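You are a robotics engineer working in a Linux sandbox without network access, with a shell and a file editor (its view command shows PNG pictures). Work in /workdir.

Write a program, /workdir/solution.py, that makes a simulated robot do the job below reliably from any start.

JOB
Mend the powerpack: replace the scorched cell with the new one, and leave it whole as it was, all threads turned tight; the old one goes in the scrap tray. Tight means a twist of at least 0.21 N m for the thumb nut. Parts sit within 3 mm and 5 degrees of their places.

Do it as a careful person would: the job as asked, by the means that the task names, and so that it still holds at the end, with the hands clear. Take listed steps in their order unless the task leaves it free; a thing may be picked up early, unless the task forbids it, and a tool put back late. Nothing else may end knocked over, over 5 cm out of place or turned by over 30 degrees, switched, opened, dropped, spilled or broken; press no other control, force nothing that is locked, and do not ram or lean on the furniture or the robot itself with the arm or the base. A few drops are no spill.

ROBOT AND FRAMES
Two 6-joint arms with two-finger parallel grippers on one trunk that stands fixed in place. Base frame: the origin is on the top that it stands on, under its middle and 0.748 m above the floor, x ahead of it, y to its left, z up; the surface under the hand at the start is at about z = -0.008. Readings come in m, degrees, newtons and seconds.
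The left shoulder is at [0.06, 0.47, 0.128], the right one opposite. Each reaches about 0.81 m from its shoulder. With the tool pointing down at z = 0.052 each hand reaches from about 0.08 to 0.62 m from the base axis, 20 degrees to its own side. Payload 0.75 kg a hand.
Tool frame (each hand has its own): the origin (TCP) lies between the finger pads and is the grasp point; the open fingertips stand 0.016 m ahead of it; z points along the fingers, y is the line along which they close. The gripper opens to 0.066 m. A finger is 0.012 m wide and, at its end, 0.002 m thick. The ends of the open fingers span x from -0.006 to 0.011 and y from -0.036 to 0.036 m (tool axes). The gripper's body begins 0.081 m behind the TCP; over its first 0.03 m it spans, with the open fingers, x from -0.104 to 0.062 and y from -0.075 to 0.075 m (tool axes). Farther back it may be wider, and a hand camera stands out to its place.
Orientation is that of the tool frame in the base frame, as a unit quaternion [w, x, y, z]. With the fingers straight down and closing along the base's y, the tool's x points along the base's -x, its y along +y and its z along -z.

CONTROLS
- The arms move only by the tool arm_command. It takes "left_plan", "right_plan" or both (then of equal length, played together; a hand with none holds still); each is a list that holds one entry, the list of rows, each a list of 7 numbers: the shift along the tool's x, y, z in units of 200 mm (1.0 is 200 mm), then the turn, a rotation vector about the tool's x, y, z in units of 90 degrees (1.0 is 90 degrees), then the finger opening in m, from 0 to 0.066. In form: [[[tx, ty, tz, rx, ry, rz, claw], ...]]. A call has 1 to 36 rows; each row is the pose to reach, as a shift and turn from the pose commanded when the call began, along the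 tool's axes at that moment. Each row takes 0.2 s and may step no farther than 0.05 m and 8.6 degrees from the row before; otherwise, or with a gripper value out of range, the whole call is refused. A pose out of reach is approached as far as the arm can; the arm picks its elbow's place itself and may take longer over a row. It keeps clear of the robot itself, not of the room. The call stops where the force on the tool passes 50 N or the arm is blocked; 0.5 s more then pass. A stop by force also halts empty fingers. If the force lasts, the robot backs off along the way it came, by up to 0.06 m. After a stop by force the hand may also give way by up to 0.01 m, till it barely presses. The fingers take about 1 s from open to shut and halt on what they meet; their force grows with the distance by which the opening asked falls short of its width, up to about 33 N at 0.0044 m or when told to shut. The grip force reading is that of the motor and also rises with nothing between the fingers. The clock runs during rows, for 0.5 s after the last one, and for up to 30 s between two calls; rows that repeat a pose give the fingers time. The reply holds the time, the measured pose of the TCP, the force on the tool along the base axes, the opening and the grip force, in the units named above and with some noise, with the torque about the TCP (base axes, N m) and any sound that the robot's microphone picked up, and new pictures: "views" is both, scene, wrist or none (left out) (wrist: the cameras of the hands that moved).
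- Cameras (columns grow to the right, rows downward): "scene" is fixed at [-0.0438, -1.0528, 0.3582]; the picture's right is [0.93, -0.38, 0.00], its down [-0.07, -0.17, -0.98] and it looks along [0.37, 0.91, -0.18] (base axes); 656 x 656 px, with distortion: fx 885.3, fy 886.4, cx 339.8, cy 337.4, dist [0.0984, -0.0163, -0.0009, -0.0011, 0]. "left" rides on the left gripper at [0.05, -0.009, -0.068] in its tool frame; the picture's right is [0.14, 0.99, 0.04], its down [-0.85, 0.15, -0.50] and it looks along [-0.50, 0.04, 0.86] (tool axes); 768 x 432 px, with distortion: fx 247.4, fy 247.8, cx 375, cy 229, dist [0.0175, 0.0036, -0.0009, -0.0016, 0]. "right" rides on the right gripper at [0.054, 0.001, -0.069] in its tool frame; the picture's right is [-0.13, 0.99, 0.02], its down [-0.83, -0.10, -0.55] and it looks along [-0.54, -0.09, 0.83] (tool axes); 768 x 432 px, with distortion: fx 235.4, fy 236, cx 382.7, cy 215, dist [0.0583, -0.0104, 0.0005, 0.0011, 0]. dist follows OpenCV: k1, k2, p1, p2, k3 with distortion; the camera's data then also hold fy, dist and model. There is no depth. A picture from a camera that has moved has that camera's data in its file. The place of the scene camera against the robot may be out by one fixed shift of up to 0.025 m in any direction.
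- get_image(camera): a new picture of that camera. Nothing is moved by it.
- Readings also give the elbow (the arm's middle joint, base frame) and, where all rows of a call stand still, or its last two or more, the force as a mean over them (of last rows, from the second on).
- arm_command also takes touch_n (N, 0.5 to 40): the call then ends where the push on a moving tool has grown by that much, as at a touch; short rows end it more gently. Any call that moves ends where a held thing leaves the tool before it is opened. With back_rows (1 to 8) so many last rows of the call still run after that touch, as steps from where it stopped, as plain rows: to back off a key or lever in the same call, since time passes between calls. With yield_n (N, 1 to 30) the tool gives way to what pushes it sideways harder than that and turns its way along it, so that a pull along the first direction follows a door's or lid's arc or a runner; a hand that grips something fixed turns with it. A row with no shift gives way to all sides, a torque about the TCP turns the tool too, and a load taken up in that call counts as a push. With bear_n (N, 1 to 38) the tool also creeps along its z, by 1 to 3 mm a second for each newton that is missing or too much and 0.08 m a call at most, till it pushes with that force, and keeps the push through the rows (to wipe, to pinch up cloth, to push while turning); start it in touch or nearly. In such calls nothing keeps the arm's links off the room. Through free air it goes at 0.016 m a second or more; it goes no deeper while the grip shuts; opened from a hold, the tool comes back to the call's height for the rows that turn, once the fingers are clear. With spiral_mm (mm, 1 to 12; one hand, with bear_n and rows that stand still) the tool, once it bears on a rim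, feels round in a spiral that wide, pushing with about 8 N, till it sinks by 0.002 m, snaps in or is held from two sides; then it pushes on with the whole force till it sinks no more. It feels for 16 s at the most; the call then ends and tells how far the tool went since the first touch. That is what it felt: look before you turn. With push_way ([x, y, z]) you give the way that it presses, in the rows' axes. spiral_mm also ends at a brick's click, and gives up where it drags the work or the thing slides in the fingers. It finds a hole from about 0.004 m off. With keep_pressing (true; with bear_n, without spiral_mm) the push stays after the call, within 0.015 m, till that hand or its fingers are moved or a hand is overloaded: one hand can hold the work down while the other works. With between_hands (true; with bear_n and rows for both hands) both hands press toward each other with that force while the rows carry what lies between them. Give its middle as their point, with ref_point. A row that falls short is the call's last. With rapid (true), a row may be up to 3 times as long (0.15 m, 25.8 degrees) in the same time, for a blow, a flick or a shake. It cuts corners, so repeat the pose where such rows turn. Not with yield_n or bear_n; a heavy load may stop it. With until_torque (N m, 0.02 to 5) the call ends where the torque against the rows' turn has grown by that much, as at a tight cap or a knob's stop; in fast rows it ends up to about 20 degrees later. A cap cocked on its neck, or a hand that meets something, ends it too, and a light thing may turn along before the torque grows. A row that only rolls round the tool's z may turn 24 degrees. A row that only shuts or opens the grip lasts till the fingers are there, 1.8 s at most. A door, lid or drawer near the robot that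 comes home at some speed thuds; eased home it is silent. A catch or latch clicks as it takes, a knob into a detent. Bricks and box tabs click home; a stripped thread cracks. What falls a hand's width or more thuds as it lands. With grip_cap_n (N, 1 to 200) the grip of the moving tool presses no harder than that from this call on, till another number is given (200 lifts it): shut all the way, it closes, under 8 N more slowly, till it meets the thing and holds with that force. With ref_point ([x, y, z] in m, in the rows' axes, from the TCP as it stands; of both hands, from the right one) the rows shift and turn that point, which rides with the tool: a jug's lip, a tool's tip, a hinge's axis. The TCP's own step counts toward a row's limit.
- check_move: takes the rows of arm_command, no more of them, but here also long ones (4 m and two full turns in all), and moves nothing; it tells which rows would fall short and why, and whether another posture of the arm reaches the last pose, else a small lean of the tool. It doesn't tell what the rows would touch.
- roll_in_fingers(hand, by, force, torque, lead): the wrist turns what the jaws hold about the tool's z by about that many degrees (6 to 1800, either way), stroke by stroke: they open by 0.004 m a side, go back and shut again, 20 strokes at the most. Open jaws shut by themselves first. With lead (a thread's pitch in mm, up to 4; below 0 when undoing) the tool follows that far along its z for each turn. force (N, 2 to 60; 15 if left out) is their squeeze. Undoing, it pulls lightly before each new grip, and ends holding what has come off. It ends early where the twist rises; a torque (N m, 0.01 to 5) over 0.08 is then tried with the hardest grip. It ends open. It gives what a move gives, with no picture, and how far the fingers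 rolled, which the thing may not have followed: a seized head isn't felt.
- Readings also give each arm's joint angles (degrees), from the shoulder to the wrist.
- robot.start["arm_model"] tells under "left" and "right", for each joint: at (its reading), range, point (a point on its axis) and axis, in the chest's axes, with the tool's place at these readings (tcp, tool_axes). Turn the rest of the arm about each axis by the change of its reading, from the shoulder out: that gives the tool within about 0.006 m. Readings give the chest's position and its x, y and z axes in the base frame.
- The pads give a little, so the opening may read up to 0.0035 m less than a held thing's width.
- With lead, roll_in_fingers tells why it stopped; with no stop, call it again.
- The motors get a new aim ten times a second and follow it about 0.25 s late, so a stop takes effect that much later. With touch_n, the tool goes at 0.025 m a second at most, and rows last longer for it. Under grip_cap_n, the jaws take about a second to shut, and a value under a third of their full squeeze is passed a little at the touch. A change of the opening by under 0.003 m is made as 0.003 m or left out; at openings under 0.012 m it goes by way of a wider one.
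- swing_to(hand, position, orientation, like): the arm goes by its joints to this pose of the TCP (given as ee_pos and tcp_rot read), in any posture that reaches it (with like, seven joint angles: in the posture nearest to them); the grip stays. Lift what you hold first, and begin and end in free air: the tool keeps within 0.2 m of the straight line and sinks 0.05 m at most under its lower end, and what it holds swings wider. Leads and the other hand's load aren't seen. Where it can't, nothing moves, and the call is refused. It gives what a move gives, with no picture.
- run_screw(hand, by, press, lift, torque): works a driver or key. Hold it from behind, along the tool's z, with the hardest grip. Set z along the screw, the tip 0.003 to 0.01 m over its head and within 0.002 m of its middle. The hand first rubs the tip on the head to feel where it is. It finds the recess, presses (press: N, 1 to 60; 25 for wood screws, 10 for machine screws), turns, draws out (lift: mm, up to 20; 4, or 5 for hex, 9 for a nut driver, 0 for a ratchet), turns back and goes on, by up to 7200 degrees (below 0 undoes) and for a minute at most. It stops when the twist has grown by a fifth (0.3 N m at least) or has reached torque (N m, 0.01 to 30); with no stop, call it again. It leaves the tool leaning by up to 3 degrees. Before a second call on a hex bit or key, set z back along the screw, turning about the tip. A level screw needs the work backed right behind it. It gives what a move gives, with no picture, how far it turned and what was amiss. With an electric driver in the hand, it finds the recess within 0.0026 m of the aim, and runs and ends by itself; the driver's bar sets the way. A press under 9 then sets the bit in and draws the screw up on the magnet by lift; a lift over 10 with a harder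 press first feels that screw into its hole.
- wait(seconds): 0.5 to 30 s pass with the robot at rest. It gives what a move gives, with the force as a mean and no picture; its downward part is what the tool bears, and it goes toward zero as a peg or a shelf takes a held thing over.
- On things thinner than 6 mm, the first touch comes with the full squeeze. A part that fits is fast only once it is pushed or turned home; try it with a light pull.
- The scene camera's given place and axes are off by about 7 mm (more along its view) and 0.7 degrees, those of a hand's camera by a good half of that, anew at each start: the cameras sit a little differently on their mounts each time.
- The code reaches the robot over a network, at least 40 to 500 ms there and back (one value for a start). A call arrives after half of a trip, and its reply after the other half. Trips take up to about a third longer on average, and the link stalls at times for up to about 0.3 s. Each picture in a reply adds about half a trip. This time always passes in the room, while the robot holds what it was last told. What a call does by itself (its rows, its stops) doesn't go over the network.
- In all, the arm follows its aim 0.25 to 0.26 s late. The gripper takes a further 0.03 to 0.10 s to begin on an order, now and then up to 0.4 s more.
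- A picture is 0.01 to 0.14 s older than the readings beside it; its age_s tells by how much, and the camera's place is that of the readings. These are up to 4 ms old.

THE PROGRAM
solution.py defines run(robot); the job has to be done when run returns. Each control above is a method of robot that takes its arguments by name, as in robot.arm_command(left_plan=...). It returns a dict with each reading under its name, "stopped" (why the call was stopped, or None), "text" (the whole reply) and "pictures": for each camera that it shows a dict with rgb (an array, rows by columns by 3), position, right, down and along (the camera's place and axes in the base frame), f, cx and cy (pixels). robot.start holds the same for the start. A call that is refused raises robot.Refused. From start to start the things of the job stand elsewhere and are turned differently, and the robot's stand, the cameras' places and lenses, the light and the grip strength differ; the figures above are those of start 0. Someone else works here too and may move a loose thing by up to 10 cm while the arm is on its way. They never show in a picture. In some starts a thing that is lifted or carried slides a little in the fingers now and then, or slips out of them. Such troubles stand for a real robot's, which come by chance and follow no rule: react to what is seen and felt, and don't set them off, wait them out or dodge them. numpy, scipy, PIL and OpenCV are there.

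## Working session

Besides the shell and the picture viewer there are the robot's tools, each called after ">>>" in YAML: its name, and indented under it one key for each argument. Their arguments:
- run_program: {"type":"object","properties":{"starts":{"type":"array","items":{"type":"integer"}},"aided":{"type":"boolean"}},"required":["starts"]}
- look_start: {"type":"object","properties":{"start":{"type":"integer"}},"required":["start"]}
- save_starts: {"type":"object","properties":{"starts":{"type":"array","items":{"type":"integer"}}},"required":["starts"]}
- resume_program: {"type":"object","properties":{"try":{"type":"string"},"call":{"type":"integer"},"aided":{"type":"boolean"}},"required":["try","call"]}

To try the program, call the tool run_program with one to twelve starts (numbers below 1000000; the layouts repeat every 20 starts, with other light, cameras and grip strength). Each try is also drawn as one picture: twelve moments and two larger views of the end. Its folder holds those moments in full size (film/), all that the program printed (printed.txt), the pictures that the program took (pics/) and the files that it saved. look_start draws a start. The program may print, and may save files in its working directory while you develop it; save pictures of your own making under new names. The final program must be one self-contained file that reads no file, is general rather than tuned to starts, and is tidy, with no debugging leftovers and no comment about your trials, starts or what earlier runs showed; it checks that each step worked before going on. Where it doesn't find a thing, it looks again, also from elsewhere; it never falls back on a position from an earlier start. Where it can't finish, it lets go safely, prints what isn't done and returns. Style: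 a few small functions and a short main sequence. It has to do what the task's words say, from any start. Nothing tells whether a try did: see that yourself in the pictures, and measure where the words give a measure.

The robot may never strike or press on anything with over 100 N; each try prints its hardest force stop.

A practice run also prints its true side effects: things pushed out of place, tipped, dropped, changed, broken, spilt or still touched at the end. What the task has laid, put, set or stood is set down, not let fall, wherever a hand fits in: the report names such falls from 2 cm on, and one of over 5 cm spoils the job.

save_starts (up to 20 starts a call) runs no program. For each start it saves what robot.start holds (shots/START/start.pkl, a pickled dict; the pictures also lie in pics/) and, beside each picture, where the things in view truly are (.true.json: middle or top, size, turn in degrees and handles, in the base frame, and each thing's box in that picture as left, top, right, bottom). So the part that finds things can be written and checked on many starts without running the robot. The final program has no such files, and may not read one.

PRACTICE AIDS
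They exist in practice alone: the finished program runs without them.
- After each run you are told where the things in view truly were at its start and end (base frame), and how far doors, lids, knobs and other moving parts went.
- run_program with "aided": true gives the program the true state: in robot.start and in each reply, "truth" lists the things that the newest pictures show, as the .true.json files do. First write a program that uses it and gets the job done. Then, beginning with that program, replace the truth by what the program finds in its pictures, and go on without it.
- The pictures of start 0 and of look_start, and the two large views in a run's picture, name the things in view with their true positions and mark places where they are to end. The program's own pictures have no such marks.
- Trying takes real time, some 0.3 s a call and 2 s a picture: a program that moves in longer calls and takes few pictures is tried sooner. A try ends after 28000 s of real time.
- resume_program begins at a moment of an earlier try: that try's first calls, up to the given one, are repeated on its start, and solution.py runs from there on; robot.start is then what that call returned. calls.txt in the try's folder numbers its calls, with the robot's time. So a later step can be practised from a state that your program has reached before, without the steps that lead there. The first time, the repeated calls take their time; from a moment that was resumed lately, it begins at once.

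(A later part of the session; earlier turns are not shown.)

```bash
cd /workdir/dev; cat t_held.py; echo ------; cat rm.py; echo ------; cat t_seek.py; echo -----; cat seeks.sh seeks2.sh dry.sh; echo -----; cat dry.py
```

```text
from rm import *
import collections
S=collections.defaultdict(list)
for r in sys.argv[1].split(','):
    seen=collections.Counter()
    for n,v,(b,T0,g,o,a,k,s) in matches(r,['bar','pad','board','handle','hood']):
        if a[0][0]>.0002 or b.T[2,3]>.06 or seen[b.kind]>=1 or n<75:continue
        seen[b.kind]+=1;fresh(b);ref=b.T;b.floor=-1;out=[]
        for dx in(0,-60,-30,30,60):
            b.T=T1=ref@flat(dx*MM);s2=find([v],b,());out.append(f'{s2:.2f}/{twist(inv(ref)@b.T)[0]*1e3:.0f}')
            ok=(bool(s2) and apart(b.T,T1)>.012)==(dx!=0);S[b.kind,dx].append(ok)
            if not ok:out[-1]+='!'
        if '!' in ''.join(out):print(r,n,b.kind,*out,flush=True)
print({k:f'{sum(x)}/{len(x)}' for k,x in S.items() if not all(x)},len(S))
------
"""offline re-match harness"""
import sys,os
from sv import *
import mend
from mend import *
np.set_printoptions(precision=1)
NAMES={'pack':'base','old cell':'scorch'}
def load(run,n):
    d=glob.glob(f'/workdir/runs/{run}*')[0];f=open(f'{d}/ov/{n}.pkl','rb');D=pickle.load(f);ms=[]
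    while 1:
        try:ms.append(pickle.load(f))
        except EOFError:break
    D['run']=run;return D,ms
def mkview(D,tab=1):
    v=View(dict(D['pic'],rgb=cv2.imdecode(D['png'],1)),D['T']);v.q,v.gap,v.truth,v.hand=D['q'],D['gap'],D['truth'],D['hand']
    v.blinds=[Body('fingers',D['hand'],pieces=fingers(D['gap'])[0])]
    if tab:
        key=D['run'],D['side']
        if D.get('table') is None and key not in TAB:
            r={'030':'028','033':'032'}.get(D['run'],D['run']);TAB[key]=table_colour([mkview(d,0) for d,_ in[load(r,n) for n in range(1,19)] if d['side']==D['side']])
        v.table=TAB[key] if D.get('table') is None else D['table']
    return v
TAB={}
def fresh(b):
    if b.kind=='pack':b.stack(b.parts)
    else:b.shape(SHAPES[b.kind])
def matches(run,kinds):
    d=glob.glob(f'/workdir/runs/{run}*')[0]
    for n in sorted(int(os.path.basename(p)[:-4]) for p in glob.glob(d+'/ov/*.pkl')):
        D,ms=load(run,n)
        for m in ms:
            if m[0].kind in kinds:yield n,mkview(D),m
def tru(v,b):
    ts=[t for t in v.truth if NAMES.get(b.kind,b.kind) in t['name']]
    return min(ts,key=lambda t:norm(t['centre'][:2]-b.T[:2,3])) if ts else None
def err(v,b):
    t=tru(v,b)
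    return np.full(3,np.nan) if t is None else (carry(b.T,(0,0,HEIGHT[b.kind]*b.size/2e3))-t['centre'])*1e3
HEIGHT={'pack':129.5,'cell':65,'old cell':65,'nut':16.5,'bar':8,'pad':10,'board':13,'hood':99,'handle':34,'tray':29}
def state(run,k):
    S=pickle.load(open(glob.glob(f'/workdir/runs/{run}*')[0]+f'/state{k}.pkl','rb'));B=S[2]
    for b in B.things+B.pack.parts:fresh(b)
    for a in B.arms:a.limits[4,0]=8*DEG
    B.fixtures=[Body("mast",pose(B.right.errors[6:9]/2))]+[Body("arm's foot",flat(*(arm.shoulder+arm.errors[6:9])[:2])) for arm in B.arms]
    return S
def recarve(run):
    n,p,B=state(run,1);B.carve([mkview(load(run,k)[0]) for k in range(1,p+1)]);return B.clutter.astype('float32')
def cmap(B,extra=()):
    H=(B.clutter<0).sum(2)
    im=cv2.applyColorMap(np.clip(H*16,0,255).astype('uint8'),cv2.COLORMAP_JET)[:,:,::-1]
    im=cv2.resize(im,None,fx=6,fy=6,interpolation=cv2.INTER_NEAREST).copy()
    def px(p):return int((p[1]-AXES[1][0])/VOXEL*6+3),int((p[0]-AXES[0][0])/VOXEL*6+3)
    for t in B.things+list(extra):
        c=t.world(t.filling((2,2,1),0))[[0,1,3,2]];cv2.polylines(im,[np.array([px(x) for x in c])],True,(255,255,255) if t in B.things else (255,0,255),1)
    return im[::-1,::-1]
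------
"""re-run the recorded seeks from perturbed last poses: t_seek.py runs reps"""
from rm import *
import re,time
rng=np.random.default_rng(1)
def cases(pats):
    for pat in pats:
        for d in sorted(glob.glob(f'/workdir/runs/{pat}*')):
            if not os.path.exists(d+'/log.txt'):continue
            for n in sorted({int(x) for x in re.findall(r'p(\d+)\].*mytilt',open(d+'/log.txt').read())}):
                r=os.path.basename(d)
                if r[:3]=='048' and n>134:continue
                yield r,n
def judge(v,b,others):
    t=tru(v,b)
    if t is None:return None
    offs=[o.middle[:2]-tru(v,o)['centre'][:2] for o in others if tru(v,o) is not None and o.kind!='tray']
    e=(b.middle[:2]-t['centre'][:2]-np.median(offs,0))*1e3
    return e,tilt_of(b.T)/DEG,t['tilt']
if __name__=='__main__':
  for r,n in cases(sys.argv[1].split(',')):
    vs=[mkview(load(r,k)[0]) for k in(n-2,n-1,n)];b,T0,g,o,a,k,s=load(r,n)[1][0];fresh(b)
    for x in o:fresh(x)
    if b.kind in('pack','tray'):continue
    table=[x for x in o if x.kind=='pack'][0].T[2,3];b.floor=table;out=[];t=time.time()
    fx=pickle.load(open(sorted(glob.glob(f'/workdir/runs/{r}/state*'))[-1],'rb'))[2].fixtures;[fresh(x) for x in fx]
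    for v in vs:v.blinds+=fx
    vs[-1].truth=sum((v.truth for v in vs),[])
    for rep in range(int(sys.argv[2])):
        b.T=level(flat(*rng.normal(size=2)*.03*(rep>0))@T0@flat(yaw=rng.normal()*.3*(rep>0)),table)
        s=(find_tumbled(vs,b,o,.15,[]) if 'find_tumbled' in dir(mend) else find(vs,b,o,.15,TUMBLED));j=judge(vs[-1],b,o)
        out.append('absent%.2f'%s if j is None else f'{s:.2f}' if s and norm(j[0])<11 and abs(j[1]-j[2])<12 else f'BAD({s:.2f} {norm(j[0]):.0f}mm {j[1]:.0f}/{j[2]})')
    print(r,n,b.kind,j and j[2],*out,f'{(time.time()-t)/len(out):.1f}s',flush=True)
-----
export OMP_NUM_THREADS=1; (python t_seek.py 048,055,056_start6,056_start73,056_start74 $1 > /tmp/s1 2>&1 & python t_seek.py 056_start70,056_start79 $1 > /tmp/s2 2>&1; wait); cat /tmp/s1 /tmp/s2
export OMP_NUM_THREADS=1; (timeout 560 python t_seek.py $1 ${3:-1} > /tmp/s1 2>&1 & timeout 560 python t_seek.py $2 ${3:-1} > /tmp/s2 2>&1; wait); cat /tmp/s1 /tmp/s2 | sed 's/^..._start//; s/ [0-9.]*s$//' | tr '\n' '|'
export OMP_NUM_THREADS=1 OPENBLAS_NUM_THREADS=1; cd /workdir/dev; sh build.sh; (python dry.py "range(0,20,2)" "$@" > /tmp/d1 2>&1 & python dry.py "range(1,20,2)" "$@" >/tmp/d2 2>&1; wait); cat /tmp/d1 /tmp/d2 | sort -n | tr -s ' '
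-----
"""kinematic dry run: dry.py layouts seeds [drop rate] [move rate]"""
from rm import *
import time,traceback
M=mend
class W:pass
class Refused(Exception):pass
class Rob:Refused=Refused
def play(a,aims,claws=None,**k):
    if claws:a.claw=min(claws[-1],OPEN)
    last=a.forward(a.aim)[0]
    for q in aims:
        T=a.forward(q)[0];g=twist(inv(last)@T);last=T
        if norm(g[:3])>0.05 or norm(g[3:])>8.6*DEG:W.notes.append(f'ROW {W.step} {g/np.repeat([MM,DEG],3)}')
        a.q=np.clip(a.q,q-a.lead(a.q,1),q-a.lead(a.q,-1));a.aim=q;W.rows+=1
        P=carry(a.hand,HAND[HAND[:,2]<-0.01])
        skip=[t for t in W.B.things if t.astray]+[a.load,W.target]
        r=min(W.B.room(P,*skip).min(),P[:,2].min()-W.B.table+.01)
        if r<W.least[0]:W.least=(r,W.step,a.side,(a.hand[:3,3]*1e3).round())
        if a.load and W.swinging and W.rng.random()<W.drop/25:drop(a);raise Stopped('dropped')
def free(b,T,m=0):
    P=carry(T,b.filling((12,4,4),0)*b.size);return W.B.room(P,b).min()>m and -0.1<T[0,3]<.68 and abs(T[1,3])<.58
def drop(a):
    b=a.load;T0=a.hand@a.grip;W.held=False;r=W.rng
    for k in range(200):
        roll={'nut':r.choice([0,0,90,180]),'cell':90,'old cell':90,'hood':0,'handle':r.choice([0,0,90,-90])}.get(b.kind,r.choice([0]*20+[90,-90]))*DEG
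        yaw=yaw_of(T0)+r.normal()*(.4 if b.pinch.symmetry==1 else 9)
        T=flat(*(T0[:2,3]+r.normal(size=2)*(.02+k*.001)),0,yaw)@pose(turn=(roll,0,0));T=flat(z=W.B.table-b.foot(T))@T
        if free(b,T):break
    W.true[b]=T;W.drops.append((b.kind,round(roll/DEG),(T[:2,3]*1e3).round()))
def exact(a,q):a.q=q;a.aim=a.poised()
def settle(a,goal,*x,**k):exact(a,a.hover(goal,a.hand[2,3]-goal[2,3]))
Arm.play=play;Arm.settle=settle;Arm.dip=lambda a,goal,*x,**k:exact(a,a.solve(goal));Arm.rests=lambda a:True
Arm.holds=lambda a:a.claw==0 and W.held;Arm.wiggle=lambda a:0
def haul(a,T):g=inv(a.hand)@W.B.pack.T;a.slide(T);exact(a,a.solve(T));W.true[W.B.pack]=a.hand@g
Arm.haul=haul
def look(a):
    if a.load:a.load.T=a.hand@a.grip
    W.looks+=1;return a.camera(a.q)
Arm.look=look
def set_claw(a,o):a.claw=min(o,OPEN);W.held=o==0;a.gap=a.claw or a.span
Arm.set_claw=set_claw
def seen(views,p):
    n=0
    for C in views:
        x,y,z=carry(inv(C),p);n+=z>0 and abs(x/z)<1.4 and abs(y/z)<.8
    return n>=min(2,len(views))
def find_(views,b,others=(),radius=.15,slack=STANDING,hints=()):
    if b not in W.true:return 1
    if len(views)==1 and b is not W.B.pack and b is not W.B.tray and W.rng.random()<W.move:
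        for _ in range(50):
            T=flat(*unit(W.rng.normal(size=2))*W.rng.uniform(.05,.1))@W.true[b]
            if free(b,T,.005):W.true[b]=T;W.drops.append((b.kind,'moved',(T[:2,3]*1e3).round()));break
    T=W.true[b]
    if slack is not TUMBLED and tilt_of(T)>.1 or not seen(views,carry(T,b.filling().mean(0))):return 0
    b.T=T@flat(yaw=np.pi*(T[:3,0]@b.T[:3,0]<0));return 1
M.find_tumbled=lambda v,b,o,r,h:find_(v,b,o,r,TUMBLED);M.find=find_;M.match=lambda *a,**k:1
M.unscrew=lambda a,n,s:exact(a,a.solve(at_seat(W.B,n,-1)@hold_on(n))) or setattr(n,'T',at_seat(W.B,n,-1))
M.stroke=lambda *a:0;M.tighten=lambda a,n:M.let_go(a)
def enter(a,pack,entry,bores):a.follow([a.hover(entry@inv(a.grip),.012)])
M.enter=enter
def scorched(B):
    M.locate(B,B.left,B.pack);B.view(B.left,B.pack.world((0,0,.06)),yaw_of(B.pack.T)+np.pi/2);return B.pack.cells[W.rng.integers(6)]
M.find_scorched=scorched
lg=M.let_go
def let_go(a):
    b=a.load
    if b and W.held:
        T=a.hand@a.grip;W.true[b]=level(T,W.B.table) if tilt_of(T)<60*DEG else T
    lg(a)
M.let_go=let_go
sw=Bench.swing
def swing(B,a,g):
    W.swinging=1
    try:sw(B,a,g)
    finally:W.swinging=0
Bench.swing=swing
gr=M.grasp
def grasp(B,a,part,*x):W.target=part;gr(B,a,part,*x)
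M.grasp=grasp
dg=M.drag
def drag(B,part,*x):W.target=part;dg(B,part,*x);W.true[part]=part.T;W.drags+=1
M.drag=drag
class Abort(Exception):pass
def say(s,*x):
    if 'dropped' not in s and 'has moved' not in s and 'in the tray' not in s:
        W.notes.append(s+' @'+'>'.join(f.name for f in traceback.extract_tb(sys.exc_info()[2])[1:] if 'mend' in f.filename))
        if len(W.notes)>1:raise Abort
M.print=say
att=M.attempt
def attempt(B,step,*p):
    W.step=title(step,*p);return step is M.survey or att(B,step,*p)
M.attempt=attempt
def go(i,seed,drop=0,move=0):
    M.Bench=Bench;B=pickle.load(open(f'states/{i}.pkl','rb'));W.B=B;W.rng=np.random.default_rng(seed*100+i);W.drop,W.move=drop,move
    for b in B.things+B.pack.parts+B.fixtures:fresh(b);b.floor=B.table
    for a in B.arms:a.robot=Rob;a.span=0
    W.true={b:b.T for b in B.things};W.notes=[];W.drops=[];W.least=(1,);W.rows=W.looks=W.swinging=W.drags=0;W.target=None;W.held=False
    M.Bench=lambda r:B;t=time.time()
    try:M.run(None)
    except Abort:pass
    except Exception:traceback.print_exc()
    print(i,seed,'FAIL' if W.notes else 'ok',f'{time.time()-t:.0f}s rows {W.rows} looks {W.looks} drags {W.drags} least {W.least[0]*1e3:.0f}',*W.least[1:],W.notes[:2],len(W.drops),W.drops[-1:] if W.notes else '',flush=True)
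    if W.notes:
        for a in B.arms:a.robot=None
        os.makedirs('/tmp/dry',exist_ok=True);M.Bench=Bench;pickle.dump(B,open(f'/tmp/dry/{i}_{seed}.pkl','wb'))
    return B
if __name__=='__main__':
    A=sys.argv
    for seed in eval(A[2]):
        for i in eval(A[1]):
            if os.path.exists(f'states/{i}.pkl'):go(i,seed,*map(float,A[3:]))
```

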